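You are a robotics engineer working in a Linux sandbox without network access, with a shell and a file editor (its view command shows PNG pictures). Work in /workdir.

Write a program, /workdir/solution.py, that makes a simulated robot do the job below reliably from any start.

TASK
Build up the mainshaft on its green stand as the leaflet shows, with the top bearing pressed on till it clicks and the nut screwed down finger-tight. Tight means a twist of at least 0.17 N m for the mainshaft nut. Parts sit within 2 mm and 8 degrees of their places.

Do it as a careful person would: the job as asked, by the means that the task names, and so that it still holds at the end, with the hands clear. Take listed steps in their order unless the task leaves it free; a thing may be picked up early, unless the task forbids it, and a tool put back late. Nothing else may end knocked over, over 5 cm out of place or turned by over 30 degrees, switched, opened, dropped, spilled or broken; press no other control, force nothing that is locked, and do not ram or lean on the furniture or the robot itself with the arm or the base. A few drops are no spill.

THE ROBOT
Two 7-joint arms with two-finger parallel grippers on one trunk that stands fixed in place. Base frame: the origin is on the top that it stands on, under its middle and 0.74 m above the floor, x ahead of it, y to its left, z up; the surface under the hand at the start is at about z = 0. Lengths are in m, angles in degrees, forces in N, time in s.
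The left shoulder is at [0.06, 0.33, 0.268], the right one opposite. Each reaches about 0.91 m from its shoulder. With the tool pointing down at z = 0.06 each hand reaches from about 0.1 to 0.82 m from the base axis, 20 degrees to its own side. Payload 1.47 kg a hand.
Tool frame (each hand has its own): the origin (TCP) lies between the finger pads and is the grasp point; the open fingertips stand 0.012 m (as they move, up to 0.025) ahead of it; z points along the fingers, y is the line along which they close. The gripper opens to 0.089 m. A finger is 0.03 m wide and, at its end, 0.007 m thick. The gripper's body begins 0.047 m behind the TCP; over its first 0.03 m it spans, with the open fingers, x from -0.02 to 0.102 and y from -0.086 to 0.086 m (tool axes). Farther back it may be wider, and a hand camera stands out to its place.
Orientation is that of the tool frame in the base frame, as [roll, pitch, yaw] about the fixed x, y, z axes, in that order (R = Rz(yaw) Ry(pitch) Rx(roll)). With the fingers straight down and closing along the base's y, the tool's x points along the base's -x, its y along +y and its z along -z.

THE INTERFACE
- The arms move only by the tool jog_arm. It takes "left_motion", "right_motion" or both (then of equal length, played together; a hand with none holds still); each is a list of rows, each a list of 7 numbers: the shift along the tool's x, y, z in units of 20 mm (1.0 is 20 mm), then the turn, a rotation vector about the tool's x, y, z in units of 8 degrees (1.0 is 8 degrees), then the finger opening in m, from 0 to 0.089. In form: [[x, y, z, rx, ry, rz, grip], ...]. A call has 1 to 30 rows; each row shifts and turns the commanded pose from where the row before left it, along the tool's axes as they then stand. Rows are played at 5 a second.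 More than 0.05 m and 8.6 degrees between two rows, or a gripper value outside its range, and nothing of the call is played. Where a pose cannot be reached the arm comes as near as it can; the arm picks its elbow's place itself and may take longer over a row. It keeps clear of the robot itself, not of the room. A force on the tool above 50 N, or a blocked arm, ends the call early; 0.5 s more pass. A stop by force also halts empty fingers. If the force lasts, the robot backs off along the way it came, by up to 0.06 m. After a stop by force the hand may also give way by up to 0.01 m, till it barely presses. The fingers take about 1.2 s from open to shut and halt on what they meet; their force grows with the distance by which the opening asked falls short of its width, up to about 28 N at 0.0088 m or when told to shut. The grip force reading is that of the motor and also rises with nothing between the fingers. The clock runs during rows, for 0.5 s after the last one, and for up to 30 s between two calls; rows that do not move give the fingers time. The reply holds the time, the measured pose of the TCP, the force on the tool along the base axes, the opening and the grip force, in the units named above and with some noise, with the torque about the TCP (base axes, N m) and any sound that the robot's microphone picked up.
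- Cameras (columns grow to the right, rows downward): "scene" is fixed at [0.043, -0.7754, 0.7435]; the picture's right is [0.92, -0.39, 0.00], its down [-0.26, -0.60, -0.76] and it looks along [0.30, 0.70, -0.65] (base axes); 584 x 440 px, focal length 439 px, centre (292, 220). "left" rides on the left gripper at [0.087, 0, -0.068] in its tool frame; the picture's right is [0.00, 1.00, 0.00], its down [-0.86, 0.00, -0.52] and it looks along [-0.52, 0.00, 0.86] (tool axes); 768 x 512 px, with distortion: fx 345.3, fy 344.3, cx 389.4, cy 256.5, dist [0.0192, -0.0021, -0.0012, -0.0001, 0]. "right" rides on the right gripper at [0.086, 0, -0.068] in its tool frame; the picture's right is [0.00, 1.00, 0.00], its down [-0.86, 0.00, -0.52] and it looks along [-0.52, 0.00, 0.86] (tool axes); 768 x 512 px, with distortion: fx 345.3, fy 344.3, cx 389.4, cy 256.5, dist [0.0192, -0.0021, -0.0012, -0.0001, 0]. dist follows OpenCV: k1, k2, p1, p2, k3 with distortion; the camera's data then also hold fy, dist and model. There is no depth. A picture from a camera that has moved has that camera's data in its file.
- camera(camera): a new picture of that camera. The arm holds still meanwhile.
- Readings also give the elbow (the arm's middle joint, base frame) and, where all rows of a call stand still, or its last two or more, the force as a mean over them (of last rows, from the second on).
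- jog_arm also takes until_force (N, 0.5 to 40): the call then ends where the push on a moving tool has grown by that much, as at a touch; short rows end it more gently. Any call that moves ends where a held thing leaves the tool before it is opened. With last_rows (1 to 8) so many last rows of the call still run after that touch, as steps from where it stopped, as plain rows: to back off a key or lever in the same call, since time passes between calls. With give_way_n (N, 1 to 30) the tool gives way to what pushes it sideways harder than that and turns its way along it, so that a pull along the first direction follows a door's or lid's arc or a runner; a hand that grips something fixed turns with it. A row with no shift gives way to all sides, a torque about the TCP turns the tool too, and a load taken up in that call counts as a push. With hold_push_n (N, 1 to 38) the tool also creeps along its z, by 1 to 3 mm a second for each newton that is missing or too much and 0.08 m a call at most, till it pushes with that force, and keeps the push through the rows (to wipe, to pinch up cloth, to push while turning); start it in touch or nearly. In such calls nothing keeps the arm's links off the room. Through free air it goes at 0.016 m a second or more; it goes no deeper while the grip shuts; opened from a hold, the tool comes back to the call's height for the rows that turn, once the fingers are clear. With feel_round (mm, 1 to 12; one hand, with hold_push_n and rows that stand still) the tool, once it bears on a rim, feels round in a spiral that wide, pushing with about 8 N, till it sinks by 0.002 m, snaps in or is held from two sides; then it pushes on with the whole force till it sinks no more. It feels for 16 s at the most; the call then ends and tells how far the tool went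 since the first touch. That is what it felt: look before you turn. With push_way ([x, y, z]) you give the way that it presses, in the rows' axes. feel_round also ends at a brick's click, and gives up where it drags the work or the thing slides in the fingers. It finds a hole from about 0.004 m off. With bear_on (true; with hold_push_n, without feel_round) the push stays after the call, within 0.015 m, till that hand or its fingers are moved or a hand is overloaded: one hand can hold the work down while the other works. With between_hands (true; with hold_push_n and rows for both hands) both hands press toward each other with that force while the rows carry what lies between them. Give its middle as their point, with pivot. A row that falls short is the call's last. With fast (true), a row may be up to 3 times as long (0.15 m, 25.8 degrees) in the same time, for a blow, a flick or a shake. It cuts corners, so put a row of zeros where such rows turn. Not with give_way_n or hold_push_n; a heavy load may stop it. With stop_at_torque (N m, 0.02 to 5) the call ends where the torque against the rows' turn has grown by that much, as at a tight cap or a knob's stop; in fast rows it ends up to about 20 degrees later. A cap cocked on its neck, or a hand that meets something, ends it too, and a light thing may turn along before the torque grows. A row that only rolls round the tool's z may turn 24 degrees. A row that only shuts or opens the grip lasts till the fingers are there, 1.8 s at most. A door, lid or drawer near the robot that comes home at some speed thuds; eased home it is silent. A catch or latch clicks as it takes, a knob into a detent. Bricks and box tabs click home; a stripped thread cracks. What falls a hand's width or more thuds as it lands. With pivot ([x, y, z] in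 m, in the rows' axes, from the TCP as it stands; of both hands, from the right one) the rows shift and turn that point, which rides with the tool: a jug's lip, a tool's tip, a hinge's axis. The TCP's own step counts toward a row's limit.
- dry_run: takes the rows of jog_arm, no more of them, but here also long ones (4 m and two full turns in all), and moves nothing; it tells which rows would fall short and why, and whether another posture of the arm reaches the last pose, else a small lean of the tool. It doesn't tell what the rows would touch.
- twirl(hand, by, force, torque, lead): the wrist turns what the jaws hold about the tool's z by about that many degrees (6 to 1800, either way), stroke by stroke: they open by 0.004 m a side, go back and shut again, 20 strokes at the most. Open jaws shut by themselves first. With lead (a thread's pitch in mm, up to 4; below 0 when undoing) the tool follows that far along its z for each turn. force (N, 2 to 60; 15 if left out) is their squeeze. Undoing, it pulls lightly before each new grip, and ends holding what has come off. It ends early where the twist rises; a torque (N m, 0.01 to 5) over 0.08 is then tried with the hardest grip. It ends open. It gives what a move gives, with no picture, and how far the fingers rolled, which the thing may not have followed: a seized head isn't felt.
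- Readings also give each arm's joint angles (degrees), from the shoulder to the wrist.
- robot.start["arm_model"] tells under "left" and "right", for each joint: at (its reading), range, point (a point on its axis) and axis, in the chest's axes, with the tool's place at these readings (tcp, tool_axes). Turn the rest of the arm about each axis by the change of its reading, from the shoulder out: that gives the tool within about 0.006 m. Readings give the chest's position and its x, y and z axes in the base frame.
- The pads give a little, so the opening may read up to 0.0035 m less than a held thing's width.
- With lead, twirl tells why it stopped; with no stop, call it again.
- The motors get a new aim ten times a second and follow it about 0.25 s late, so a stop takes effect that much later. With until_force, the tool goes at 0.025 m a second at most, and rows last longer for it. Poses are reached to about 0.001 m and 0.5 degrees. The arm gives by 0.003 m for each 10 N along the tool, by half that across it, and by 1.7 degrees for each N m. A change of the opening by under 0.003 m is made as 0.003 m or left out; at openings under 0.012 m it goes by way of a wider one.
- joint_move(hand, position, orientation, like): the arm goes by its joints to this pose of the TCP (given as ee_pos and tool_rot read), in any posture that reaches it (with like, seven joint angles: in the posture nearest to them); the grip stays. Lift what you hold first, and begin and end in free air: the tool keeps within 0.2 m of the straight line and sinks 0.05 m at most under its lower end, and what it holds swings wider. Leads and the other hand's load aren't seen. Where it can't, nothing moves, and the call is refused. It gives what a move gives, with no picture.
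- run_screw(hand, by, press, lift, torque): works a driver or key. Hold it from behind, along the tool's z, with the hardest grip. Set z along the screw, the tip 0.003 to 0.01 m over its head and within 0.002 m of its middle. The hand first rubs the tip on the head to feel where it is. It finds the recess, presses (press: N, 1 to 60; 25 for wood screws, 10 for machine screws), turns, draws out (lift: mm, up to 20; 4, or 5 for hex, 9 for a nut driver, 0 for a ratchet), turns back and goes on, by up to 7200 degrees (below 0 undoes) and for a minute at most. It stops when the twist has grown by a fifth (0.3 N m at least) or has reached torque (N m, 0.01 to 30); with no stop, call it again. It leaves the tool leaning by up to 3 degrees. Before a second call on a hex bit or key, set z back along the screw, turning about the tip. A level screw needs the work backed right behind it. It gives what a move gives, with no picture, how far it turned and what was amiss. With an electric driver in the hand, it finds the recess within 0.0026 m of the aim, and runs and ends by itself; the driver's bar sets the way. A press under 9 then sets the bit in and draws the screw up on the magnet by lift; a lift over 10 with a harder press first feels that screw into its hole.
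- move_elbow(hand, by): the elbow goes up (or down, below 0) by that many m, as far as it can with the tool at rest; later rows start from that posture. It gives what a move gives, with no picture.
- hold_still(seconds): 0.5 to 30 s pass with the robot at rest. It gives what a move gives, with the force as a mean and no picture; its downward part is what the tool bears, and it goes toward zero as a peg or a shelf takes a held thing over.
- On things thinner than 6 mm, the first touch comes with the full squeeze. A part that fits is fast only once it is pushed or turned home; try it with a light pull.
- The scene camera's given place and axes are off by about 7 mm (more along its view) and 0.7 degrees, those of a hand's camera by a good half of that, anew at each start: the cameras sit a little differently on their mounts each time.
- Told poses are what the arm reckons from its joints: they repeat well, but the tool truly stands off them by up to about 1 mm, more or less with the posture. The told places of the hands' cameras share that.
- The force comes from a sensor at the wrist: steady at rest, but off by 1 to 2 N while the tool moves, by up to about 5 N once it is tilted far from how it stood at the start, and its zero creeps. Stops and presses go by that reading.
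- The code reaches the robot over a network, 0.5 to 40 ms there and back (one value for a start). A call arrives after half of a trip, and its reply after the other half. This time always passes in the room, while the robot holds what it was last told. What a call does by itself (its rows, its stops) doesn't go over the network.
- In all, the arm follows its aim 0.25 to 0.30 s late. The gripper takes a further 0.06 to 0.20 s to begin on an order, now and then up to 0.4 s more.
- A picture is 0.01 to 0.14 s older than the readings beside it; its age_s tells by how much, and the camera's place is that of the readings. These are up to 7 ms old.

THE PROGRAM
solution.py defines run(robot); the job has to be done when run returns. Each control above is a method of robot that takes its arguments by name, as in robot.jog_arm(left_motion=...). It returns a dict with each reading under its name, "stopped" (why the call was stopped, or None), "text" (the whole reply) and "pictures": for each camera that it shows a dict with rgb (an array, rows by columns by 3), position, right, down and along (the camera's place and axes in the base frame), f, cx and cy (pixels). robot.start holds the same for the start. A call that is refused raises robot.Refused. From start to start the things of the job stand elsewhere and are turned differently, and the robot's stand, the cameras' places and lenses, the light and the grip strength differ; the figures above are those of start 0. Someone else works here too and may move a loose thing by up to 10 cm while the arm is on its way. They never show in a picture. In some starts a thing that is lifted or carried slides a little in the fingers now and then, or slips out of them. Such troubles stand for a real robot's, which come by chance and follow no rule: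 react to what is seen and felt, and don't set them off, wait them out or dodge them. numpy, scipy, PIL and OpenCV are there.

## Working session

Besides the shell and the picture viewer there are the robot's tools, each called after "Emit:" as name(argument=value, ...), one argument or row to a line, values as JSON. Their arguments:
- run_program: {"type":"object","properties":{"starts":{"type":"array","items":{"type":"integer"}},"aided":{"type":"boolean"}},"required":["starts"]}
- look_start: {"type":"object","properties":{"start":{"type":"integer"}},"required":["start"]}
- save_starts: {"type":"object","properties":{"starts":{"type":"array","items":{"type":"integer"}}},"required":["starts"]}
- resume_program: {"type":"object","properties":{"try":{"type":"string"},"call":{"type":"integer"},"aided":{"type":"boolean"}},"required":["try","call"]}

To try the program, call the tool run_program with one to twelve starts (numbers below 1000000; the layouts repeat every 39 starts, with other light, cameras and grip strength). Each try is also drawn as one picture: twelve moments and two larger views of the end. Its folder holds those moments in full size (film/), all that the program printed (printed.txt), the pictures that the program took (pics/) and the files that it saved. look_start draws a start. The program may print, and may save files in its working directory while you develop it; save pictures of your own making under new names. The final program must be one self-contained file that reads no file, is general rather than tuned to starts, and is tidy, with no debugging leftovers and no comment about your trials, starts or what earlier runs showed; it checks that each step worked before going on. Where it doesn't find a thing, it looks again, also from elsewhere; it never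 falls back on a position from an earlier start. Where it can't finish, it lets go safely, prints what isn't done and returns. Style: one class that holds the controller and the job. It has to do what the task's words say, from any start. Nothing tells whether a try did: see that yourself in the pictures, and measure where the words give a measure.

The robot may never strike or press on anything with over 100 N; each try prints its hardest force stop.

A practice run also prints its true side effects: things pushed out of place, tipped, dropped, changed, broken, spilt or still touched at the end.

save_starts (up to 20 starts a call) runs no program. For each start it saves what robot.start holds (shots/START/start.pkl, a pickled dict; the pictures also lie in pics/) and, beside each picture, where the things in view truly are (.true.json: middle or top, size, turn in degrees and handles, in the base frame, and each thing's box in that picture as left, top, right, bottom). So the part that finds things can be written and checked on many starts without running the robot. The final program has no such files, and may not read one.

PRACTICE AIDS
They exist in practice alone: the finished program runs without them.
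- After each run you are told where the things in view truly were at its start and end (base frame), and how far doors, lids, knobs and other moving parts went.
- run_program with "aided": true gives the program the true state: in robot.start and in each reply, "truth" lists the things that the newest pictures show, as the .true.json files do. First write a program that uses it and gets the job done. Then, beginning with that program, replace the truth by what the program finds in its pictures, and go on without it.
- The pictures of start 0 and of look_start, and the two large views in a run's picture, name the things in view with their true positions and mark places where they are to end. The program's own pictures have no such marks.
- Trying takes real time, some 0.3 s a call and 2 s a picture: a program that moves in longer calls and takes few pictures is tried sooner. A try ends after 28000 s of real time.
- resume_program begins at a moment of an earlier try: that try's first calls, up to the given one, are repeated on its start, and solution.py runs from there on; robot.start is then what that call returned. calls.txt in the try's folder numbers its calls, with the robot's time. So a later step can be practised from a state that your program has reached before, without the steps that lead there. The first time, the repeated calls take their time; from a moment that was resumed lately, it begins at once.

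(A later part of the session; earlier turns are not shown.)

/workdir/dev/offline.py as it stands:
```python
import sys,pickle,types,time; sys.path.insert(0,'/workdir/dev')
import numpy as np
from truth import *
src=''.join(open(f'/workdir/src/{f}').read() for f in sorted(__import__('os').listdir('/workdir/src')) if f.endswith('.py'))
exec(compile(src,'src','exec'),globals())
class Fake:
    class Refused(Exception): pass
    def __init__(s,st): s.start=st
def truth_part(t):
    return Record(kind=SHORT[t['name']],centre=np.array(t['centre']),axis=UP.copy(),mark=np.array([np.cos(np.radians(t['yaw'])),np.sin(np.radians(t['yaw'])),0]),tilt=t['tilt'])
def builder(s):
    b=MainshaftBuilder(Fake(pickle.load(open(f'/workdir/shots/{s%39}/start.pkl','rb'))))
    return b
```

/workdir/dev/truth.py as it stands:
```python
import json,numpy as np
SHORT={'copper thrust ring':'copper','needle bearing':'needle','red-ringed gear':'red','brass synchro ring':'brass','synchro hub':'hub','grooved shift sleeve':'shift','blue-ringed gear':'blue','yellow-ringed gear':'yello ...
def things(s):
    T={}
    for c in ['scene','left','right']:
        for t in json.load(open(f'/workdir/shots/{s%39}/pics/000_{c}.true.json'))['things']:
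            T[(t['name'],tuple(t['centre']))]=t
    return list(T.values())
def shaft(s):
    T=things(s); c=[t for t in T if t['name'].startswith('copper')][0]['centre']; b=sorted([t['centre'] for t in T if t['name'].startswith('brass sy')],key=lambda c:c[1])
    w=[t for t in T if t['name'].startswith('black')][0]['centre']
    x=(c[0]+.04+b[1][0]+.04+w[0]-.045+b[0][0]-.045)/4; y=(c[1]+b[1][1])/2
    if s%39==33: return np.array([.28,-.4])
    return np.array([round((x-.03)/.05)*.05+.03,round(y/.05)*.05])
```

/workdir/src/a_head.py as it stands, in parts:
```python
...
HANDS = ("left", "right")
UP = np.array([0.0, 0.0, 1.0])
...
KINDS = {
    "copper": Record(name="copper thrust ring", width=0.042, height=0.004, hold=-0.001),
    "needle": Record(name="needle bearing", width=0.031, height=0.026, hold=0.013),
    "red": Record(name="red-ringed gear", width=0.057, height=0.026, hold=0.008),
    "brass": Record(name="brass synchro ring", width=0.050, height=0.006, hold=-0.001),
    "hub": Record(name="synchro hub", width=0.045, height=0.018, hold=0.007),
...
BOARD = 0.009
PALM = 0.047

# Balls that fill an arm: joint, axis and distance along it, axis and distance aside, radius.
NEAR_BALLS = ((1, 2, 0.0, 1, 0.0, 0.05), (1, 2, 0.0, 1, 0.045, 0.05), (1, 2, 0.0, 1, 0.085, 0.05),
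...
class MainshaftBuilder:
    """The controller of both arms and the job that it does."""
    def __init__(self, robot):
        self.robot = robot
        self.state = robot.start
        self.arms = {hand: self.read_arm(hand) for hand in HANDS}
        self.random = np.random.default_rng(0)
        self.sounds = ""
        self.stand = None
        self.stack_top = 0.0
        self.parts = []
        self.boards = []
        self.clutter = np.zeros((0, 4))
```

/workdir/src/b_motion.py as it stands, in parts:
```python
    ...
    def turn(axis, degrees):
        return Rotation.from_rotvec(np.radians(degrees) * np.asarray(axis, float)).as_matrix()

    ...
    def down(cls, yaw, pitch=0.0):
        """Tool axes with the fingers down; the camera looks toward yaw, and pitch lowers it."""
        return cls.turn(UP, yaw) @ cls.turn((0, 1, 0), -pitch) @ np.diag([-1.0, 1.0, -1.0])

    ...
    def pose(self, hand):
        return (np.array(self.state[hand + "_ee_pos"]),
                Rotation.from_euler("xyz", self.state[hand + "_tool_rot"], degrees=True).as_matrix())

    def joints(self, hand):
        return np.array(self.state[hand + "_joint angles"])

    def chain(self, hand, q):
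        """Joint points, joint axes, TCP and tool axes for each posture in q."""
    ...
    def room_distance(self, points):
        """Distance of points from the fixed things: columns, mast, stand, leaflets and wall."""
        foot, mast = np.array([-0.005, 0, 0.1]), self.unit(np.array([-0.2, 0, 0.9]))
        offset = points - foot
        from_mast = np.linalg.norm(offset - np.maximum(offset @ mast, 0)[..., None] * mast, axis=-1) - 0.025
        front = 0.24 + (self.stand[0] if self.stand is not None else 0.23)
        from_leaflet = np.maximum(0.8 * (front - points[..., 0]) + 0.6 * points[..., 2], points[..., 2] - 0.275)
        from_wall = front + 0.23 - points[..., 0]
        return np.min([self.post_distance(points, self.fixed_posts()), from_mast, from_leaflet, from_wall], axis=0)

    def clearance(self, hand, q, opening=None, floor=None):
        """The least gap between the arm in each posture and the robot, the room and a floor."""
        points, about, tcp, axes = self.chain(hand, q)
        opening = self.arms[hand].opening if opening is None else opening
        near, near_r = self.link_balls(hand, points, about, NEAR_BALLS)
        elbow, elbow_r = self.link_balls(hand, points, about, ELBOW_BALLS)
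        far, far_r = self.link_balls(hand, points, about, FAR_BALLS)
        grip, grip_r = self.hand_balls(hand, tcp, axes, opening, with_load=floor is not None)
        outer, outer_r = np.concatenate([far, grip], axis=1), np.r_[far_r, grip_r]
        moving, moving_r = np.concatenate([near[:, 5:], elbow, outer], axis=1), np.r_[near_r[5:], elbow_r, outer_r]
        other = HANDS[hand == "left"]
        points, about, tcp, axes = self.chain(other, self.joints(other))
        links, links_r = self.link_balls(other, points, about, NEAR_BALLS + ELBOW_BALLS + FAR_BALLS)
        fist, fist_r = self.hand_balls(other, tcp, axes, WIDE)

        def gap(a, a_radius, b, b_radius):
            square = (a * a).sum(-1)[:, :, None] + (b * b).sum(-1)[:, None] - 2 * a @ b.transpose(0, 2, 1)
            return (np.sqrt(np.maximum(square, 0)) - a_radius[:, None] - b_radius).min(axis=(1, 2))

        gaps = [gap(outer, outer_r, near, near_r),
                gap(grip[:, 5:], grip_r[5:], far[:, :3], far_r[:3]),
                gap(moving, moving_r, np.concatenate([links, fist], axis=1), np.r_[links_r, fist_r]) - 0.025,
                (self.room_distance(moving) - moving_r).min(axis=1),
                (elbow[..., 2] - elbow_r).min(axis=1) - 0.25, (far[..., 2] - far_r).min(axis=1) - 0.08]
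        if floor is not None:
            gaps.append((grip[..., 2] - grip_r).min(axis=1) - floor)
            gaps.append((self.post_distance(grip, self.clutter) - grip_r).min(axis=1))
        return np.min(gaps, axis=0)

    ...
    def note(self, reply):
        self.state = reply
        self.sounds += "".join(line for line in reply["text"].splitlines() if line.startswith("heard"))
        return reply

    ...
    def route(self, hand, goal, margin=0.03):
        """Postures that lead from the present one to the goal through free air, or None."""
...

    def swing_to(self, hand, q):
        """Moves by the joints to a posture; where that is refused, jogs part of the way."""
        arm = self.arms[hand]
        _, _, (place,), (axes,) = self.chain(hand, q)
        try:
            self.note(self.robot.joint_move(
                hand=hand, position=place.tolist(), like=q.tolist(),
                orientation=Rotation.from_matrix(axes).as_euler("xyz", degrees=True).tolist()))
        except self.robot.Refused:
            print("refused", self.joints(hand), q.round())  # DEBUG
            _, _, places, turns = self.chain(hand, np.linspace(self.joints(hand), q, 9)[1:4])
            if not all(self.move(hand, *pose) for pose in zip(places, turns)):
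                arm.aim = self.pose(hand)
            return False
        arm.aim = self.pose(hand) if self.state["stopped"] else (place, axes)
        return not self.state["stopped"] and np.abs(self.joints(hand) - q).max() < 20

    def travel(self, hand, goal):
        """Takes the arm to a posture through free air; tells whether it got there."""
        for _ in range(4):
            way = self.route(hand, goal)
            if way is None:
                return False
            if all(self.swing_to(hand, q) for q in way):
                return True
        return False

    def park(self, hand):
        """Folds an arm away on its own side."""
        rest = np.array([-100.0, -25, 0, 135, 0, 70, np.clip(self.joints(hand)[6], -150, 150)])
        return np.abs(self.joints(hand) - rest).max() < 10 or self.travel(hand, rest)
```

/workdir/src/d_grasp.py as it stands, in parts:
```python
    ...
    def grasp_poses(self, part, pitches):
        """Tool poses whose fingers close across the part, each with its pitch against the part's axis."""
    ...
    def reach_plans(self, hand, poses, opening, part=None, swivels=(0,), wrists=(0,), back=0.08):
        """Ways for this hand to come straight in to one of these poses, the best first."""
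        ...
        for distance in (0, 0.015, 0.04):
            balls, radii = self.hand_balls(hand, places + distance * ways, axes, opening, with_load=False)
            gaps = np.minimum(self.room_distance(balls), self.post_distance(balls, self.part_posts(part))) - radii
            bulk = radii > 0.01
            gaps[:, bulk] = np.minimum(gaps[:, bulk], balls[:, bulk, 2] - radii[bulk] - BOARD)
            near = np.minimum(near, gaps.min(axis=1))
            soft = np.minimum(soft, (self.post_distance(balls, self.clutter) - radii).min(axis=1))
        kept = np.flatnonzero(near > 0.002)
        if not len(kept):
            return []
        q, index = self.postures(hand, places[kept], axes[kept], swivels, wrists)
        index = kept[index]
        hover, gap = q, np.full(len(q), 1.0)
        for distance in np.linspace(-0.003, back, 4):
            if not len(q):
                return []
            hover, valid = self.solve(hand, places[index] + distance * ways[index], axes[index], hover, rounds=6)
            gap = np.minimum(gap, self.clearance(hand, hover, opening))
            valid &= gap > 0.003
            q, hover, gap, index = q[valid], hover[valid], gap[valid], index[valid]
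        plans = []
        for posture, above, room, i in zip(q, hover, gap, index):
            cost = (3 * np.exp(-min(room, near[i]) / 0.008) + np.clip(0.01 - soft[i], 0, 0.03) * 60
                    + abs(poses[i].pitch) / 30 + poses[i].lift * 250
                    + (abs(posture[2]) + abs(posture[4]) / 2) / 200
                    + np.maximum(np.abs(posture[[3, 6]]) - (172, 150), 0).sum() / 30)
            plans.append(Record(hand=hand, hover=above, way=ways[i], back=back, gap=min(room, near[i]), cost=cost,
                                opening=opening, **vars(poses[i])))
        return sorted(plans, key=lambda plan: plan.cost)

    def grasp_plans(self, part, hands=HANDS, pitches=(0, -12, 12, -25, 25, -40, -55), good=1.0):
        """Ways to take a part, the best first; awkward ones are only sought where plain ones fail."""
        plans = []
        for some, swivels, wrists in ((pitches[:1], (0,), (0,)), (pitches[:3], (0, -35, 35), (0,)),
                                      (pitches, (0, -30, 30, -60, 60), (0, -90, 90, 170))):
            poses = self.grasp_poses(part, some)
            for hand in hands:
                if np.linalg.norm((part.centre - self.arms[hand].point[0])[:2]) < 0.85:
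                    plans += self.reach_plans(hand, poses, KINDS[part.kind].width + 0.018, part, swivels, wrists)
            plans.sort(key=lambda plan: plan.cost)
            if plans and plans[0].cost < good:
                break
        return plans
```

```bash
cd /workdir; cat $(ls -d runs/* | tail -1)/printed.txt | grep -v -e ' lift ' -e ' grasp ' | tail -n +29
```

```text
  -> [([0.28, -0.05, 0.093], 0, -30.0, [0.084, 0.102])] seat 0.084
no way right [  92.   12.    0.  122.    0.   46. -148.] 0.02131688102626273
== shift right t 140.3
  held [0.28, -0.049, 0.228] 0 2.0 [0.216, 0.24]
  down bottom 131.3 r 279.8 -50.1 165.1  F [-0.1, -0.2, -1.1] 0.0 w 0.0596 28.0 
  released r 279.8 -50.1 165.2  F [-0.1, -0.1, 0.4] 0.01 w 0.07 0.1 
  -> [([0.28, -0.05, 0.093], 0, 3.0, [0.081, 0.105])] seat 0.084
== brass right t 160.9
  held [0.28, -0.05, 0.219] 0 -68.0 [0.216, 0.222]
  down bottom 143.2 r 279.8 -50.5 164.8  F [-0.4, -0.2, -0.3] 0.01 w 0.05 28.0 
  released r 279.9 -50.5 164.8  F [-0.3, 0.1, 0.4] 0.01 w 0.06 0.0 
  -> [([0.28, -0.049, 0.081], 0, -57.0, [0.078, 0.084]), ([0.28, -0.051, 0.105], 0, -69.0, [0.102, 0.108])] seat 0.102
refused [ 42.8  16.9 -45.7 117.9 -97.  -49.6 -79.6] [ 114.   57.  -65.   81. -128.  -75. -134.]
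refused [  57.7   26.6  -36.8  103.1 -117.3  -52.5  -95.7] [ 114.   57.  -65.   81. -128.  -75. -134.]
refused [  66.5   35.1  -31.5   89.9 -132.3  -58.2 -103.6] [ 114.   57.  -65.   81. -128.  -75. -134.]
refused [  66.1   37.1  -30.6   86.4 -133.8  -60.7 -104.9] [ 114.   57.  -65.   81. -128.  -75. -134.]
no way left [ 114.   57.  -65.   81. -128.  -75. -134.] 0.015670584651450895
refused [  67.2   40.3  -30.2   80.8 -136.9  -64.5 -106.1] [ 114.   57.  -65.   81. -128.  -75. -119.]
refused [  66.9   43.   -29.9   76.6 -138.2  -67.8 -105.4] [ 114.   57.  -65.   81. -128.  -75. -119.]
refused [  77.3   43.7  -29.2   78.4 -145.   -65.  -103.8] [ 114.   57.  -65.   81. -128.  -75. -119.]
refused [  84.1   44.3  -29.1   79.4 -149.5  -63.5 -102.3] [ 114.   57.  -65.   81. -128.  -75. -119.]
no way left [ 114.   57.  -65.   81. -128.  -75. -119.] 0.015669923023571772
refused [  88.5   44.9  -29.3   79.9 -152.4  -63.  -101. ] [ 114.   57.  -65.   81. -128.  -75. -104.]
refused [ 103.3   53.7  -54.5   82.6 -132.6  -69.9 -110.1] [ 114.   57.  -65.   81. -128.  -75. -104.]
refused [ 103.3   53.7  -54.5   82.6 -132.6  -69.9 -110.1] [ 114.   57.  -65.   81. -128.  -75. -104.]
refused [ 103.3   53.7  -54.5   82.6 -132.6  -69.9 -110.1] [ 114.   57.  -65.   81. -128.  -75. -104.]
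no way left [ 114.   57.  -65.   81. -128.  -75. -104.] 0.015668798113850704
refused [ 103.3   53.7  -54.5   82.6 -132.6  -69.9 -110.1] [ 114.   57.  -65.   81. -128.  -75.  -89.]
refused [ 103.3   53.7  -54.5   82.6 -132.6  -69.9 -110.1] [ 114.   57.  -65.   81. -128.  -75.  -89.]
refused [ 103.3   53.7  -54.5   82.6 -132.6  -69.9 -110.1] [ 114.   57.  -65.   81. -128.  -75.  -89.]
refused [ 103.3   53.7  -54.5   82.6 -132.6  -69.9 -110.1] [ 114.   57.  -65.   81. -128.  -75.  -89.]
no way left [ 114.   57.  -65.   81. -128.  -75.  -89.] 0.0156672864553334
refused [ 103.3   53.7  -54.5   82.6 -132.6  -69.9 -110.1] [ 114.   57.  -65.   81. -128.  -75.  -89.]
refused [ 103.3   53.7  -54.5   82.6 -132.6  -69.9 -110.1] [ 114.   57.  -65.   81. -128.  -75.  -89.]
refused [ 103.3   53.7  -54.5   82.6 -132.6  -69.9 -110.1] [ 114.   57.  -65.   81. -128.  -75.  -89.]
refused [ 103.3   53.7  -54.5   82.6 -132.6  -69.9 -110.1] [ 114.   57.  -65.   81. -128.  -75.  -89.]
no way left [ 114.   57.  -65.   81. -128.  -75.  -89.] 0.01566728645533337
refused [ 103.3   53.7  -54.5   82.6 -132.6  -69.9 -110.1] [ 114.   57.  -65.   81. -128.  -75.  -74.]
refused [ 103.3   53.7  -54.5   82.6 -132.6  -69.9 -110.1] [ 114.   57.  -65.   81. -128.  -75.  -74.]
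refused [ 103.3   53.7  -54.5   82.6 -132.6  -69.9 -110.1] [ 114.   57.  -65.   81. -128.  -75.  -74.]
refused [ 103.3   53.7  -54.5   82.6 -132.6  -69.9 -110.1] [ 114.   57.  -65.   81. -128.  -75.  -74.]
no way left [ 114.   57.  -65.   81. -128.  -75.  -74.] 0.01566549090544088
refused [ 103.3   53.7  -54.5   82.6 -132.6  -69.9 -110.1] [ 114.   57.  -65.   81. -128.  -75.  -74.]
refused [ 103.3   53.7  -54.5   82.6 -132.6  -69.9 -110.1] [ 114.   57.  -65.   81. -128.  -75.  -74.]
refused [ 103.3   53.7  -54.5   82.6 -132.6  -69.9 -110.1] [ 114.   57.  -65.   81. -128.  -75.  -74.]
refused [ 103.3   53.7  -54.5   82.6 -132.6  -69.9 -110.1] [ 114.   57.  -65.   81. -128.  -75.  -74.]
no way left [ 114.   57.  -65.   81. -128.  -75.  -74.] 0.01566549090544074
refused [ 103.3   53.7  -54.5   82.6 -132.6  -69.9 -110.1] [ 114.   57.  -65.   81. -128.  -75.  -59.]
refused [ 103.3   53.7  -54.5   82.6 -132.6  -69.9 -110.1] [ 114.   57.  -65.   81. -128.  -75.  -59.]
refused [ 103.3   53.7  -54.5   82.6 -132.6  -69.9 -110.1] [ 114.   57.  -65.   81. -128.  -75.  -59.]
refused [ 103.3   53.7  -54.5   82.6 -132.6  -69.9 -110.1] [ 114.   57.  -65.   81. -128.  -75.  -59.]
no way left [ 114.   57.  -65.   81. -128.  -75.  -59.] 0.01566216396979451
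refused [ 103.3   53.7  -54.5   82.6 -132.6  -69.9 -110.1] [ 114.   57.  -65.   81. -128.  -75.  -59.]
refused [ 103.3   53.7  -54.5   82.6 -132.6  -69.9 -110.1] [ 114.   57.  -65.   81. -128.  -75.  -59.]
refused [ 103.3   53.7  -54.5   82.6 -132.6  -69.9 -110.1] [ 114.   57.  -65.   81. -128.  -75.  -59.]
refused [ 103.3   53.7  -54.5   82.6 -132.6  -69.9 -110.1] [ 114.   57.  -65.   81. -128.  -75.  -59.]
no way left [ 114.   57.  -65.   81. -128.  -75.  -59.] 0.015662163969794286
refused [ 103.3   53.7  -54.5   82.6 -132.6  -69.9 -110.1] [ 114.   57.  -65.   81. -128.  -75.  151.]
refused [ 110.7   64.   -72.    84.6 -117.2  -79.1  -92.2] [ 114.   57.  -65.   81. -128.  -75.  151.]
refused [ 110.7   64.   -72.    84.6 -117.2  -79.1  -92.2] [ 114.   57.  -65.   81. -128.  -75.  151.]
refused [ 110.7   64.   -72.    84.6 -117.2  -79.1  -92.2] [ 114.   57.  -65.   81. -128.  -75.  151.]
no way left [ 114.   57.  -65.   81. -128.  -75.  151.] 0.01565668932682788
refused [ 110.7   64.   -72.    84.6 -117.2  -79.1  -92.2] [ 114.   57.  -65.   81. -128.  -75.  -44.]
refused [ 110.7   64.   -72.    84.6 -117.2  -79.1  -92.2] [ 114.   57.  -65.   81. -128.  -75.  -44.]
refused [ 110.7   64.   -72.    84.6 -117.2  -79.1  -92.2] [ 114.   57.  -65.   81. -128.  -75.  -44.]
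refused [ 110.7   64.   -72.    84.6 -117.2  -79.1  -92.2] [ 114.   57.  -65.   81. -128.  -75.  -44.]
no way left [ 114.   57.  -65.   81. -128.  -75.  -44.] 0.015654318406392094
refused [ 110.7   64.   -72.    84.6 -117.2  -79.1  -92.2] [ 114.   57.  -65.   81. -128.  -75.  -44.]
refused [ 110.7   64.   -72.    84.6 -117.2  -79.1  -92.2] [ 114.   57.  -65.   81. -128.  -75.  -44.]
refused [ 110.7   64.   -72.    84.6 -117.2  -79.1  -92.2] [ 114.   57.  -65.   81. -128.  -75.  -44.]
refused [ 110.7   64.   -72.    84.6 -117.2  -79.1  -92.2] [ 114.   57.  -65.   81. -128.  -75.  -44.]
no way left [ 114.   57.  -65.   81. -128.  -75.  -44.] 0.015654318406391872
```

View /workdir/runs/014_start23/film.png

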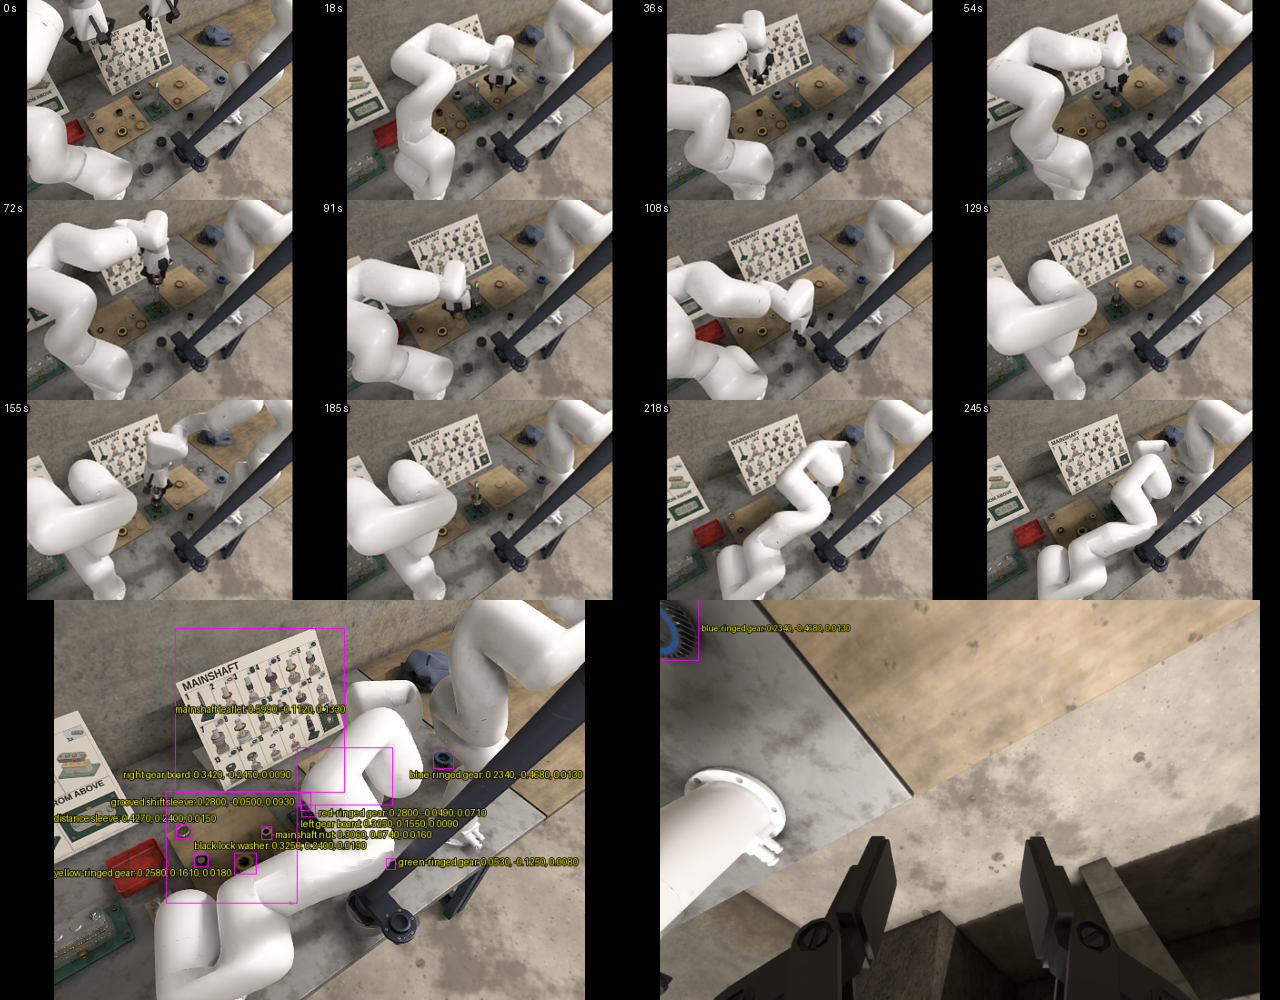

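```bash
cd /workdir; cat > t.py <<'E'
exec(open('dev/offline.py').read())
b=builder(23); b.stand=shaft(23)
b.parts=[truth_part(t) for t in things(23) if t['name'] in SHORT]
b.state=dict(b.state)
for h in HANDS: b.state[h+'_joint angles']=[-100,-25,0,135,0,70,0]
part=[p for p in b.parts if p.kind=='needle' and p.centre[1]<0][0]
for h in HANDS:
    P=b.grasp_plans(part,hands=[h],pitches=(0,),good=0.3)
    seen=set()
    for p in P:
        k=tuple(p.hover[:6].round())
        if k in seen: continue
        seen.add(k); print(h,p.hover.round(),round(p.cost,2),round(p.gap,3))
E
python3 t.py
```

```text
left [ 80.  13.   0. 120.  -0.  47. 140.] 0.41 0.016
left [114.  16. -35. 120.  12.  48. 132.] 0.61 0.016
left [ 46.  16.  35. 120. -12.  48. 134.] 0.61 0.016
left [120.  17. -42. 120.  15.  48. 130.] 0.65 0.016
left [ 41.  17.  42. 120. -15.  48. 136.] 0.65 0.016
left [ 16.  34.  71. 118. -39.  57. 138.] 0.83 0.016
```

```bash
cd /workdir; cat > t.py <<'E'
exec(open('dev/offline.py').read())
names=set()
for s in range(39):
    S=shaft(s); T=things(s); P=[t for t in T if t['name'] in SHORT]
    out=[]
    for t in T:
        names.add(t['name'])
        if 'leaflet' in t['name']:
            c=np.array(t['centre']); R=MainshaftBuilder.turn(UP,t['yaw']+90)[:2,:2]
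            d=[((p['centre'][:2]-c[:2])@R,p) for p in P]; d=[(round(-(x[0]+t['size'][1]/2+p['size'][0]/2),3),SHORT[p['name']]) for x,p in d if abs(x[1])<t['size'][0]/2+0.03]
            out.append((t['name'][:4],tuple((c[:2]-S).round(3).tolist()),t['yaw'],t['size'],min(d) if d else None))
    o=[(round(float(np.hypot(*(np.array(p['centre'][:2])-t['centre'][:2]))),3),t['name'],SHORT[p['name']]) for t in T for p in P if t['name'] not in SHORT and 'leaflet' not in t['name'] and 'board' not in t['name']]
    print(s,out,min(o) if o else None)
print(names)
E
python3 t.py | sed 's/np.float64//g'
```

```text
0 [] None
1 [] (0.111, 'pump gear', 'yellow')
2 [] (0.244, 'flange nut', 'washer')
3 [] None
4 [('main', (0.328, 0.02), -85.0, [0.42, 0.193, 0.265], ((0.04), 'nut'))] None
5 [] None
6 [] None
7 [('main', (0.294, 0.001), -93.0, [0.42, 0.193, 0.265], ((0.031), 'hub'))] None
8 [] None
9 [] (0.205, 'flange nut', 'spacer')
10 [] None
11 [] None
12 [('main', (0.31, -0.029), -90.0, [0.42, 0.193, 0.265], ((0.019), 'red'))] None
13 [('main', (0.32, 0.047), -90.0, [0.42, 0.193, 0.265], ((0.043), 'shift'))] None
14 [] (0.128, 'pump gear', 'washer')
15 [] None
16 [('main', (0.305, 0.035), -93.0, [0.42, 0.193, 0.265], ((0.038), 'spacer'))] None
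17 [] None
18 [] None
19 [('main', (0.33, 0.0), -93.0, [0.42, 0.193, 0.265], ((0.043), 'needle'))] None
20 [('main', (0.321, 0.067), -87.0, [0.42, 0.193, 0.265], ((0.049), 'shift'))] None
21 [('main', (0.325, -0.033), -87.0, [0.42, 0.193, 0.265], ((0.077), 'yellow'))] None
22 [] None
23 [('main', (0.319, -0.062), -87.0, [0.42, 0.193, 0.265], ((0.053), 'red'))] None
24 [] (0.237, 'flange nut', 'washer')
25 [] (0.136, 'pump gear', 'washer')
26 [('main', (0.343, 0.017), -90.0, [0.42, 0.193, 0.265], ((0.057), 'needle'))] None
27 [] None
28 [] None
29 [] (0.237, 'flange nut', 'washer')
30 [('main', (0.336, -0.018), -91.0, [0.42, 0.193, 0.265], ((0.037), 'nut'))] None
31 [('main', (0.316, -0.06), -85.0, [0.42, 0.193, 0.265], ((0.042), 'shift'))] None
32 [('main', (0.314, 0.013), -94.0, [0.42, 0.193, 0.265], ((0.023), 'hub'))] None
33 [] (0.247, 'flange nut', 'washer')
34 [] (0.136, 'pump gear', 'washer')
35 [] None
36 [] None
37 [('main', (0.332, 0.056), -94.0, [0.42, 0.193, 0.265], ((0.111), 'needle'))] None
38 [] None
{'mainshaft bearing', 'right gear board', 'pump gear', 'grooved shift sleeve', 'mainshaft nut', 'yellow-ringed gear', 'mainshaft leaflet', 'black lock washer', 'synchro hub', 'red scrap tin', 'blue-ringed gear', 'flange nut', 'red-ringed gear', 'left gear board', 'brass synchro ring', 'green-ringed gear', 'distance sleeve', 'needle bearing', 'copper thrust ring'}
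```

```bash
cd /workdir; python3 - <<'E'
s=open('src/a_head.py').read()
s=s.replace("PALM = 0.047\n","PALM = 0.047\nREST = (-100.0, -25.0, 0.0, 135.0, 0.0, 70.0, 0.0)\n")
s=s.replace("        self.stack_top = 0.0\n","        self.stack_top = 0.0\n        self.free_ahead = 0.0\n")
open('src/a_head.py','w').write(s)
s=open('src/b_motion.py').read()
s=s.replace("front = 0.24 + (self.stand[0] if self.stand is not None else 0.23)","front = max(self.free_ahead, 0.19 + (self.stand[0] if self.stand is not None else 0.23))")
s=s.replace("from_wall = front + 0.23 - points[..., 0]","from_wall = 0.7 - points[..., 0]")
s=s.replace("self.chain(other, self.joints(other))","self.chain(other, REST if floor is None else self.joints(other))")
s=s.replace('''        """The least gap between the arm in each posture and the robot, the room and a floor."""''','''        """The least gap between the arm in each posture and the robot and the room.

        Without a floor, the other arm is taken as parked and loose things are left out.
        """''')
old=s[s.index("    def swing_to("):s.index("    def travel(")]
new='''    def swing_to(self, hand, q):
        """Moves by the joints to a posture; tells whether it got there."""
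        _, _, (place,), (axes,) = self.chain(hand, q)
        try:
            self.note(self.robot.joint_move(
                hand=hand, position=place.tolist(), like=q.tolist(),
                orientation=Rotation.from_matrix(axes).as_euler("xyz", degrees=True).tolist()))
        except self.robot.Refused as why:
            print("refused", hand, self.joints(hand), q.round(), why)  # DEBUG
            return False
        self.arms[hand].aim = self.pose(hand) if self.state["stopped"] else (place, axes)
        return not self.state["stopped"] and np.abs(self.joints(hand) - q).max() < 20

'''
s=s.replace(old,new)
s=s.replace("rest = np.array([-100.0, -25, 0, 135, 0, 70, np.clip(self.joints(hand)[6], -150, 150)])","rest = np.r_[REST[:6], np.clip(self.joints(hand)[6], -90, 90)]")
s=s.replace("return np.abs(self.joints(hand) - rest).max() < 10 or","return np.abs(self.joints(hand) - rest)[:6].max() < 12 or")
open('src/b_motion.py','w').write(s)
s=open('src/d_grasp.py').read()
old=s[s.index("            cost = (3 * np.exp"):s.index("            plans.append(")]
new='''            cost = (3 * np.exp(-near[i] / 0.005) + 3 * np.exp(-room / 0.012) + np.clip(0.01 - soft[i], 0, 0.03) * 60
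                    + abs(poses[i].pitch) / 60 + poses[i].lift * 250 + max(posture[1], 0) / 100
                    + abs(posture[2]) / 80 + abs(posture[4]) / 200 + abs(posture[6]) / 1000
                    + np.maximum(np.abs(posture[[3, 4, 6]]) - (168, 100, 140), 0).sum() / 30)
'''
s=s.replace(old,new)
old=s[s.index("    def grasp_plans("):]
new='''    def grasp_plans(self, part, pitches=(0, -15, -28, -40, -55, 15)):
        """Ways to take a part, the best first; awkward ones are only sought where plain ones fail."""
        self.free_ahead = part.centre[0] + KINDS[part.kind].width / 2 + 0.01
        plans = []
        for some, swivels, wrists, good in ((pitches[:1], (0,), (0,), 0.7), (pitches[1:], (0,), (0, -70, 70), 1.8),
                                            (pitches, (-30, 30, -60, 60), (0, -90, 90), 0)):
            poses = self.grasp_poses(part, some)
            for hand, arm in self.arms.items():
                if np.linalg.norm((part.centre - arm.point[0])[:2]) < 0.8:
                    for plan in self.reach_plans(hand, poses, KINDS[part.kind].width + 0.018, part, swivels, wrists):
                        plan.cost += 0.5 * (plan.pitch != 0 or not arm.over_shaft)
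                        plans.append(plan)
            plans.sort(key=lambda plan: plan.cost)
            if plans and plans[0].cost < good:
                break
        return plans

'''
s=s.replace(old,new)
s=s.replace("        if not len(kept):\n            return []\n","        if not len(kept):\n            return []\n")
open('src/d_grasp.py','w').write(s)
E
cat > t.py <<'E'
exec(open('dev/offline.py').read())
np.set_printoptions(suppress=True,linewidth=200)
for s in range(int(sys.argv[1]),39,2):
    b=builder(s); b.stand=S=shaft(s); b.state=dict(b.state)
    b.parts=[truth_part(t) for t in things(s) if t['name'] in SHORT]
    b.boards=[Record(centre=np.array(t['centre'][:2]),yaw=t['yaw'],half=0.125) for t in things(s) if 'board' in t['name']]
    for h in HANDS:
        b.state[h+'_joint angles']=REST
        b.arms[h].over_shaft=b.reach_plans(h,[Record(place=np.r_[S,0.176],axes=b.down(y),pitch=0,lift=0) for y in range(0,360,30)],0.05,back=0.10)
    t0=time.time()
    for part in b.parts:
        if part.tilt>3: continue
        P=b.grasp_plans(part)
        if not P: print(s,part.kind,'NONE',part.centre); continue
        p=P[0]; h=p.hand
        b.arms[h].opening=p.opening
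        b.state[h+'_joint angles']=b.arms[h].over_shaft[0].hover if b.arms[h].over_shaft else REST
        r=b.route(h,p.hover); b.state[h+'_joint angles']=REST
        if p.cost>1.2 or r is None or len(r)>2 or p.pitch: print(s,part.kind,part.centre[:2],'r%.2f'%np.hypot(part.centre[0]-.06,abs(part.centre[1])-.33),h,p.pitch,p.hover.round(),'cost %.2f gap %.3f'%(p.cost,p.gap),'route',r and len(r))
    print(s,'time %.1f'%(time.time()-t0))
E
export OMP_NUM_THREADS=1 OPENBLAS_NUM_THREADS=1; python3 t.py 0 > o0.txt & python3 t.py 1 > o1.txt; wait; cat o0.txt o1.txt | sort -n -s | grep -v time; grep time o0.txt | head -8
```

```text
0 spacer [0.221 0.32 ] r0.16 left 15 [ -2. -43.  -0. 170.   4.  68.  11.] cost 1.65 gap 0.010 route 1
0 bearing [ 0.182 -0.405] r0.14 right 15 [  9. -60. -45. 171. -34.  79.  30.] cost 2.31 gap 0.021 route 1
1 needle [0.513 0.258] r0.46 left -15 [  5.  -2.   4. 145.  -6.  23.  15.] cost 1.84 gap 0.016 route 2
1 yellow [0.216 0.308] r0.16 left 15 [ 10. -44.   0. 170.  -1.  69.  -4.] cost 1.13 gap 0.033 route 1
1 spacer NONE [0.278 0.044 0.016]
1 green [ 0.482 -0.368] r0.42 right -15 [ -0.  -7.  -6. 152.   2.  20.  -8.] cost 1.88 gap 0.015 route 2
1 nut [ 0.107 -0.007] r0.33 right 0 [ 82. -16.   0. 156.  -0.  41.  82.] cost 1.27 gap 0.013 route 2
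2 needle [0.455 0.114] r0.45 right 0 [  48.   30.   -0.   94.    0.   55. -132.] cost 1.31 gap 0.017 route 2
2 shift [0.238 0.383] r0.19 left 15 [-16. -36.   0. 165.  -0.  66.  -1.] cost 0.91 gap 0.041 route 2
2 blue [ 0.053 -0.161] r0.17 right 15 [ 84. -42.  -0. 170.   6.  66.  20.] cost 1.19 gap 0.032 route 1
2 bearing [ 0.187 -0.324] r0.13 right -28 [  21.  -48.  -48.  168.  -18.   74. -134.] cost 3.08 gap 0.020 route 2
2 nut [0.163 0.186] r0.18 right -15 [ 78.  10.   1. 131.  -3.  24.   6.] cost 1.22 gap 0.019 route 2
3 shift [ 0.14 -0.14] r0.21 left 0 [ 80.  10.   0. 125.   0.  45.   5.] cost 0.47 gap 0.029 route 3
3 yellow [0.095 0.014] r0.32 right 15 [ 78.  -7.  -2. 145.  17.  50.  49.] cost 1.68 gap 0.017 route 2
3 green [ 0.428 -0.069] r0.45 left 0 [  47.   22.    0.  109.    0.   49. -118.] cost 1.30 gap 0.012 route 2
4 copper [ 0.24 -0.22] r0.21 right 15 [ 31. -28.  -0. 161.   0.  63.   1.] cost 0.87 gap 0.033 route 2
4 hub [ 0.136 -0.479] r0.17 right 15 [-62. -39.   0. 169.  -1.  65.  -2.] cost 1.08 gap 0.024 route 1
4 blue [ 0.103 -0.242] r0.10 left -40 [ 76.  14.   5. 144. -17. -18.   8.] cost 2.27 gap 0.018 route 3
4 nut [0.451 0.011] r0.50 right 0 [  41.   17.   -0.  115.   -0.   48. -123.] cost 2.26 gap 0.008 route 2
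5 red [0.044 0.182] r0.15 right -15 [ 95.   9.  -5. 131.  18.  28. -45.] cost 1.34 gap 0.026 route 2
5 needle [ 0.246 -0.427] r0.21 right 15 [-28. -28.  -0. 161.   1.  62.   2.] cost 0.77 gap 0.029 route 2
5 spacer [0.19 0.24] r0.16 left 15 [ 38. -43.   0. 170.  -2.  68.  -6.] cost 1.42 gap 0.015 route 2
5 bearing [ 0.384 -0.226] r0.34 left 0 [  60.   40.   -0.   78.   -0.   61. -105.] cost 1.48 gap 0.012 route 1
6 needle [0.106 0.203] r0.14 right 15 [ 86.  12.  -4. 125.  19.  32. 127.] cost 1.35 gap 0.029 route 2
6 nut [0.263 0.325] r0.20 left 15 [  3. -30.   0. 162.  -2.  63.  -5.] cost 0.82 gap 0.028 route 2
7 shift [0.015 0.169] r0.17 left 15 [114. -42.   0. 170.  -6.  66. -18.] cost 1.23 gap 0.032 route 2
7 needle [ 0.11  -0.164] r0.17 right 15 [ 74. -38.   0. 167.  -0.  66.  -1.] cost 1.02 gap 0.025 route 2
7 spacer [0.093 0.228] r0.11 right 15 [ 87.  17.  -3. 120.  19.  32. 129.] cost 2.22 gap 0.016 route 1
7 green [ 0.01  -0.096] r0.24 right 0 [ 102.  -38.    0.  171.    0.   47. -153.] cost 1.34 gap 0.021 route 2
7 bearing [ 0.026 -0.216] r0.12 left 15 [  92.   15.    4.  123.  -19.   31. -128.] cost 1.62 gap 0.021 route 2
8 copper [ 0.253 -0.233] r0.22 right 15 [ 27. -27.   0. 160.  -1.  62.  -2.] cost 0.83 gap 0.033 route 2
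8 hub [ 0.154 -0.427] r0.14 right -28 [ -23.  -45.  -48.  166.  -17.   74. -136.] cost 2.35 gap 0.022 route 1
8 bearing [ 0.443 -0.324] r0.38 right -15 [  0. -16.   1. 160.  -0.  21.   1.] cost 1.70 gap 0.009 route 2
9 copper [ 0.19 -0.47] r0.19 right 15 [-47. -34.   0. 164.  -0.  65.  -1.] cost 1.04 gap 0.021 route 2
9 brass [ 0.19 -0.23] r0.16 right 15 [ 44. -43.   0. 169.  -4.  68. -14.] cost 1.18 gap 0.034 route 2
9 shift [ 0.    -0.195] r0.15 left -15 [ 97.  12.  -4. 126.  20.  32. -58.] cost 1.74 gap 0.020 route 3
9 green [ 0.4   -0.373] r0.34 right 0 [ -7. -13.  -0. 153.  -0.  40. 158.] cost 2.44 gap 0.009 route 2
9 nut [ 0.458 -0.076] r0.47 right -40 [ 57.   5.  -3. 158.  52. -28. -20.] cost 3.79 gap 0.010 route 1
10 needle [0.452 0.084] r0.46 right 0 [  47.   26.    0.  101.   -0.   53. -133.] cost 1.27 gap 0.017 route 2
10 hub [ 0.075 -0.216] r0.11 left 15 [ 90.  15.  -4. 123.  18.  31. 131.] cost 1.83 gap 0.020 route 1
10 needle [ 0.203 -0.317] r0.14 right -28 [  -2.  -42.  -26.  169.    1.   71. -140.] cost 2.07 gap 0.027 route 1
10 spacer [0.178 0.265] r0.13 right 15 [ 77.  26.  -2. 107.  19.  38. 122.] cost 2.57 gap 0.013 route 1
10 nut [0.282 0.304] r0.22 left 15 [  6. -25.  -0. 159.   1.  61.   2.] cost 0.78 gap 0.028 route 2
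11 needle [0.113 0.207] r0.13 right 15 [ 85.  13.  -4. 124.  19.  33. 127.] cost 1.36 gap 0.029 route 2
11 bearing [ 0.063 -0.243] r0.09 left -40 [ 89.  15.   0. 144.  -1. -19.   0.] cost 4.92 gap 0.006 route 3
12 yellow [0.049 0.216] r0.11 right 15 [  90.   15.    4.  123.  -18.   31. -132.] cost 1.72 gap 0.023 route 3
13 copper [ 0.24 -0.22] r0.21 right 15 [ 31. -29.  -0. 161.   0.  63.   1.] cost 0.87 gap 0.033 route 2
13 needle [0.104 0.2  ] r0.14 right 15 [ 86.  12.  -4. 126.  19.  32. 127.] cost 1.33 gap 0.029 route 1
13 needle [ 0.13 -0.39] r0.09 right -40 [-50. -24.  28. 161.   3.  80. 165.] cost 3.93 gap 0.013 route 2
14 needle [0.123 0.469] r0.15 left -28 [ -74.  -41.  -26.  169.    3.   70. -137.] cost 1.99 gap 0.027 route 2
14 brass [0.232 0.229] r0.20 left 15 [ 30. -31.  -0. 163.   0.  64.   0.] cost 0.87 gap 0.034 route 2
14 yellow [0.216 0.334] r0.16 left 15 [ 21. -47. -25. 169. -17.  72.  14.] cost 1.60 gap 0.033 route 2
14 spacer [0.441 0.388] r0.39 left -15 [ -5. -16.  -5. 159.   3.  22. -13.] cost 1.61 gap 0.018 route 2
14 nut [0.453 0.095] r0.46 left -40 [ 32.  -0.  -0. 167.   3. -27.  -1.] cost 4.18 gap 0.007 route 2
15 copper [ 0.229 -0.221] r0.20 right 15 [ 32. -31.  -0. 162.   1.  64.   2.] cost 0.89 gap 0.033 route 2
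15 spacer [0.11  0.212] r0.13 right 15 [ 86.  15.  -4. 123.  20.  32. 126.] cost 1.61 gap 0.020 route 1
15 nut [0.44 0.2 ] r0.40 right 0 [  54.   42.    0.   75.    0.   63. -128.] cost 1.26 gap 0.019 route 1
16 copper [ 0.24 -0.22] r0.21 right 15 [ 31. -29.  -0. 161.   0.  63.   1.] cost 0.87 gap 0.033 route 2
16 blue [ 0.117 -0.209] r0.13 left 15 [ 84.  14.  -3. 123.  19.  33. 126.] cost 1.38 gap 0.032 route 2
16 bearing [ 0.483 -0.473] r0.45 right 0 [-19.   6.  -0. 132.   0.  42. 161.] cost 1.75 gap 0.018 route 1
16 nut [0.16  0.219] r0.15 right 15 [ 81.  16.  -3. 122.  14.  29. 144.] cost 1.43 gap 0.019 route 1
17 yellow [0.212 0.216] r0.19 left 15 [ 35. -34.  -0. 164.   1.  64.   4.] cost 0.90 gap 0.033 route 2
17 nut [ 0.46  -0.044] r0.49 right 0 [  36.   13.   -0.  122.   -0.   45. -140.] cost 2.65 gap 0.007 route 2
18 copper [ 0.226 -0.217] r0.20 right 15 [ 33. -31.  -0. 162.   1.  64.   3.] cost 0.94 gap 0.033 route 2
18 hub [ 0.26  -0.381] r0.21 right 15 [-14. -30.  -0. 162.   0.  63.   0.] cost 0.77 gap 0.033 route 2
18 bearing [ 0.109 -0.469] r0.15 right 15 [-27. -58. -45. 171. -35.  79.  24.] cost 2.28 gap 0.021 route 1
19 red [0.101 0.006] r0.33 left 15 [ 75. -13.  -2. 152.  19.  47.  59.] cost 1.40 gap 0.022 route 2
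19 needle [ 0.401 -0.114] r0.40 left 0 [  52.   24.    0.  104.   -0.   52. -128.] cost 1.25 gap 0.017 route 2
19 blue [ 0.078 -0.212] r0.12 left 15 [ 89.  13.  -4. 124.  18.  32. 131.] cost 1.74 gap 0.022 route 2
19 bearing [ 0.24  -0.445] r0.21 right 15 [-32. -26.   0. 161.  -1.  59.  -2.] cost 0.94 gap 0.021 route 2
20 needle [ 0.258 -0.414] r0.22 right 15 [-25. -27.  -0. 160.   2.  62.   5.] cost 0.78 gap 0.029 route 1
20 yellow [0.13  0.206] r0.14 right 15 [ 85.  13.  -4. 126.  15.  28. 144.] cost 1.32 gap 0.024 route 2
20 green [ 0.233 -0.327] r0.17 right 15 [  1. -38.  -0. 167.   0.  66.   1.] cost 1.00 gap 0.029 route 2
20 nut [0.247 0.316] r0.19 left 15 [  7. -34.   0. 165.  -2.  64.  -6.] cost 0.93 gap 0.028 route 2
21 needle [0.089 0.162] r0.17 right -15 [ 88.   4.  -1. 138.   3.  23.  -6.] cost 1.10 gap 0.025 route 2
21 red [0.08  0.436] r0.11 left -40 [-118.  -26.   53.  158.   11.   79.  158.] cost 3.44 gap 0.021 route 1
21 needle [ 0.132 -0.209] r0.14 left 15 [ 84.  13.  -3. 125.  14.  29. 144.] cost 1.32 gap 0.029 route 1
21 spacer [0.123 0.221] r0.13 right 15 [ 85.  15.  -3. 123.  14.  28. 145.] cost 1.73 gap 0.018 route 2
21 bearing [ 0.28  -0.325] r0.22 right 15 [  1. -24.  -0. 160.   0.  59.   1.] cost 0.93 gap 0.021 route 1
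21 nut [0.366 0.049] r0.42 right 0 [ 51.  12.  -0. 123.   0.  45.  72.] cost 1.43 gap 0.006 route 2
22 copper [ 0.24 -0.32] r0.18 right 15 [  2. -37.  -0. 166.   1.  66.   2.] cost 1.11 gap 0.033 route 2
22 bearing [ 0.232 -0.425] r0.20 right 15 [-29. -32.  -0. 164.   0.  63.   1.] cost 0.85 gap 0.029 route 2
22 nut [ 0.212 -0.236] r0.18 right 15 [ 81. -39. -17. 171. 146. -42.  74.] cost 5.44 gap 0.008 route 3
23 shift [0.044 0.16 ] r0.17 left 15 [ 86. -42.  -0. 170.   7.  66.  22.] cost 1.26 gap 0.032 route 1
23 needle [ 0.143 -0.158] r0.19 right 15 [ 67. -34.   0. 164.  -2.  64.  -7.] cost 0.91 gap 0.029 route 2
23 blue [ 0.234 -0.468] r0.22 right 15 [-40. -26.  -0. 159.   1.  61.   4.] cost 0.77 gap 0.032 route 1
23 green [ 0.053 -0.125] r0.21 left 0 [ 91.   7.   0. 130.  -0.  43.   1.] cost 0.46 gap 0.021 route 3
24 spacer [0.231 0.25 ] r0.19 left 15 [ 26. -34.   0. 165.  -1.  64.  -3.] cost 0.93 gap 0.022 route 2
24 nut [0.093 0.21 ] r0.12 right 15 [ 84.  17.  -3. 118.  22.  40.  99.] cost 1.97 gap 0.019 route 2
25 needle [0.093 0.024] r0.31 right 15 [ 78.  -6.  -2. 143.  17.  52.  50.] cost 2.08 gap 0.014 route 2
26 blue [ 0.17  -0.193] r0.18 right 15 [ 50. -39.  -0. 166.   1.  68.   4.] cost 0.98 gap 0.041 route 2
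26 spacer [0.157 0.326] r0.10 left -40 [ -7. -23.  28. 160.   2.  79. 165.] cost 3.63 gap 0.016 route 2
26 washer [0.275 0.34 ] r0.22 left 15 [ -2. -28.   0. 160.  -1.  63.  -2.] cost 0.77 gap 0.032 route 2
27 needle [0.059 0.188] r0.14 right 15 [  90.   11.    4.  126.  -21.   35. -114.] cost 1.31 gap 0.029 route 2
27 blue [ 0.223 -0.421] r0.19 right 15 [-29. -34.  -0. 165.   0.  64.   1.] cost 0.91 gap 0.032 route 1
27 bearing [ 0.21  -0.258] r0.17 right 15 [ 27. -40.   0. 169.  -1.  66.  -3.] cost 1.07 gap 0.029 route 2
27 nut [0.458 0.074] r0.47 left -40 [ 45.   3.  -1. 163.  26. -26. -10.] cost 4.06 gap 0.008 route 2
28 copper [ 0.195 -0.361] r0.14 right -28 [ -19.  -42.  -26.  169.    0.   72. -141.] cost 2.14 gap 0.031 route 2
28 needle [ 0.055 -0.413] r0.08 right -40 [ -97.  -28.  -28.  164.   -1.   80. -161.] cost 5.47 gap 0.005 route 2
28 green [ 0.389 -0.417] r0.34 right 0 [-15. -15.  -0. 152.   0.  42. 150.] cost 1.39 gap 0.016 route 1
28 nut [ 0.144 -0.223] r0.14 left -28 [ 83.  16.   5. 124. -48.  32.  92.] cost 3.44 gap 0.011 route 3
29 needle [0.063 0.205] r0.13 right 15 [  88.   12.    4.  126.  -17.   30. -134.] cost 1.47 gap 0.029 route 3
29 red [0.433 0.382] r0.38 left -15 [ -6. -18.  -3. 160.   3.  23. -12.] cost 1.12 gap 0.031 route 2
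29 hub [ 0.197 -0.252] r0.16 right 15 [ 30. -43.   0. 170.  -0.  69.  -0.] cost 1.12 gap 0.032 route 1
29 green [0.462 0.139] r0.45 right 0 [  49.   35.    0.   88.   -0.   57. -131.] cost 1.44 gap 0.016 route 2
29 nut [0.166 0.153] r0.21 right -40 [ 94.  19.   3. 119. -48.  60. 130.] cost 4.94 gap 0.006 route 3
30 red [0.259 0.247] r0.22 left 15 [ 21. -27.  -0. 160.   2.  62.   5.] cost 0.77 gap 0.032 route 2
30 hub [ 0.263 -0.426] r0.22 right 15 [-26. -24.  -0. 159.   1.  60.   3.] cost 0.79 gap 0.024 route 1
30 yellow [0.1   0.158] r0.18 left 15 [ 76. -36.  -0. 168.   0.  64.   1.] cost 1.02 gap 0.024 route 2
30 bearing [ 0.139 -0.23 ] r0.13 left 15 [ 82.  19.  -3. 118.  20.  34. 124.] cost 1.72 gap 0.021 route 2
30 nut [0.471 0.01 ] r0.52 right 0 [  40.   20.    0.  112.    0.   48. -129.] cost 3.34 gap 0.004 route 2
31 copper [ 0.24 -0.22] r0.21 right 15 [ 31. -28.  -0. 161.   0.  63.   1.] cost 0.87 gap 0.033 route 2
31 needle [ 0.066 -0.14 ] r0.19 right 15 [ 81. -35.  -0. 166.   6.  64.  18.] cost 1.06 gap 0.029 route 2
31 nut [0.121 0.187] r0.16 right 15 [ 85.  11.  -5. 129.  20.  29. 129.] cost 1.33 gap 0.019 route 2
32 spacer [0.207 0.298] r0.15 left 15 [ 56. -60. -45. 169. -34.  81.  30.] cost 2.20 gap 0.029 route 1
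32 nut [ 0.187 -0.004] r0.35 right 0 [ 69. -12.   0. 151.  -0.  40.  10.] cost 0.81 gap 0.017 route 3
33 red [ 0.16  -0.135] r0.22 right 15 [ 62. -26.  -0. 159.   1.  62.   2.] cost 0.77 gap 0.035 route 2
33 brass [ 0.179 -0.297] r0.12 right -28 [ 15. -41.  26. 168.   4.  75. 149.] cost 2.54 gap 0.028 route 2
33 shift [ 0.109 -0.478] r0.16 right 15 [-50. -47. -25. 170. -16.  70.  17.] cost 1.61 gap 0.032 route 2
33 spacer [ 0.444 -0.274] r0.39 right -15 [  1. -14.   9. 159.  -1.  20.  11.] cost 2.41 gap 0.012 route 2
33 green [ 0.437 -0.434] r0.39 right 0 [-15.  -4.  -0. 143.   0.  41. 165.] cost 1.78 gap 0.018 route 2
34 brass [ 0.24 -0.28] r0.19 right 15 [ 15. -35.  -0. 165.   0.  65.   0.] cost 1.11 gap 0.031 route 2
34 hub [ 0.173 -0.457] r0.17 right 15 [-39. -41.   0. 170.  -7.  65. -21.] cost 1.28 gap 0.024 route 2
34 green [ 0.454 -0.458] r0.41 right 0 [-18.   0.   0. 138.  -0.  41. 162.] cost 1.90 gap 0.016 route 2
35 needle [0.125 0.159] r0.18 left 15 [ 71. -36.   0. 166.  -1.  65.  -4.] cost 0.95 gap 0.029 route 2
35 red [0.432 0.291] r0.37 left -15 [  4. -18.   3. 161.  -2.  22.   9.] cost 1.09 gap 0.031 route 2
35 spacer [0.152 0.278] r0.11 right -55 [  60.   48.   -2.   78.   54.   81. -129.] cost 4.21 gap 0.012 route 2
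35 green [ 0.446 -0.193] r0.41 left 0 [  54.   42.   -0.   76.   -0.   63. -126.] cost 1.20 gap 0.018 route 1
36 blue [ 0.128 -0.24 ] r0.11 left -40 [ 67.  15.   8. 142. -28. -18.  13.] cost 1.96 gap 0.025 route 2
36 yellow [0.085 0.154] r0.18 right -15 [ 88.   4.  -2. 140.   2.  22.  -5.] cost 1.06 gap 0.024 route 2
37 copper [ 0.24 -0.22] r0.21 right 15 [ 31. -28.  -0. 161.   0.  63.   1.] cost 0.87 gap 0.033 route 2
37 blue [ 0.149 -0.478] r0.17 right 15 [-59. -39.  -0. 167.   0.  66.   1.] cost 1.01 gap 0.032 route 1
38 copper [ 0.213 -0.242] r0.18 right 15 [ 30. -38.   0. 167.  -0.  66.  -0.] cost 0.98 gap 0.033 route 2
0 time 2.5
2 time 4.9
4 time 3.3
6 time 1.8
8 time 2.5
10 time 5.0
12 time 3.0
14 time 3.0
```

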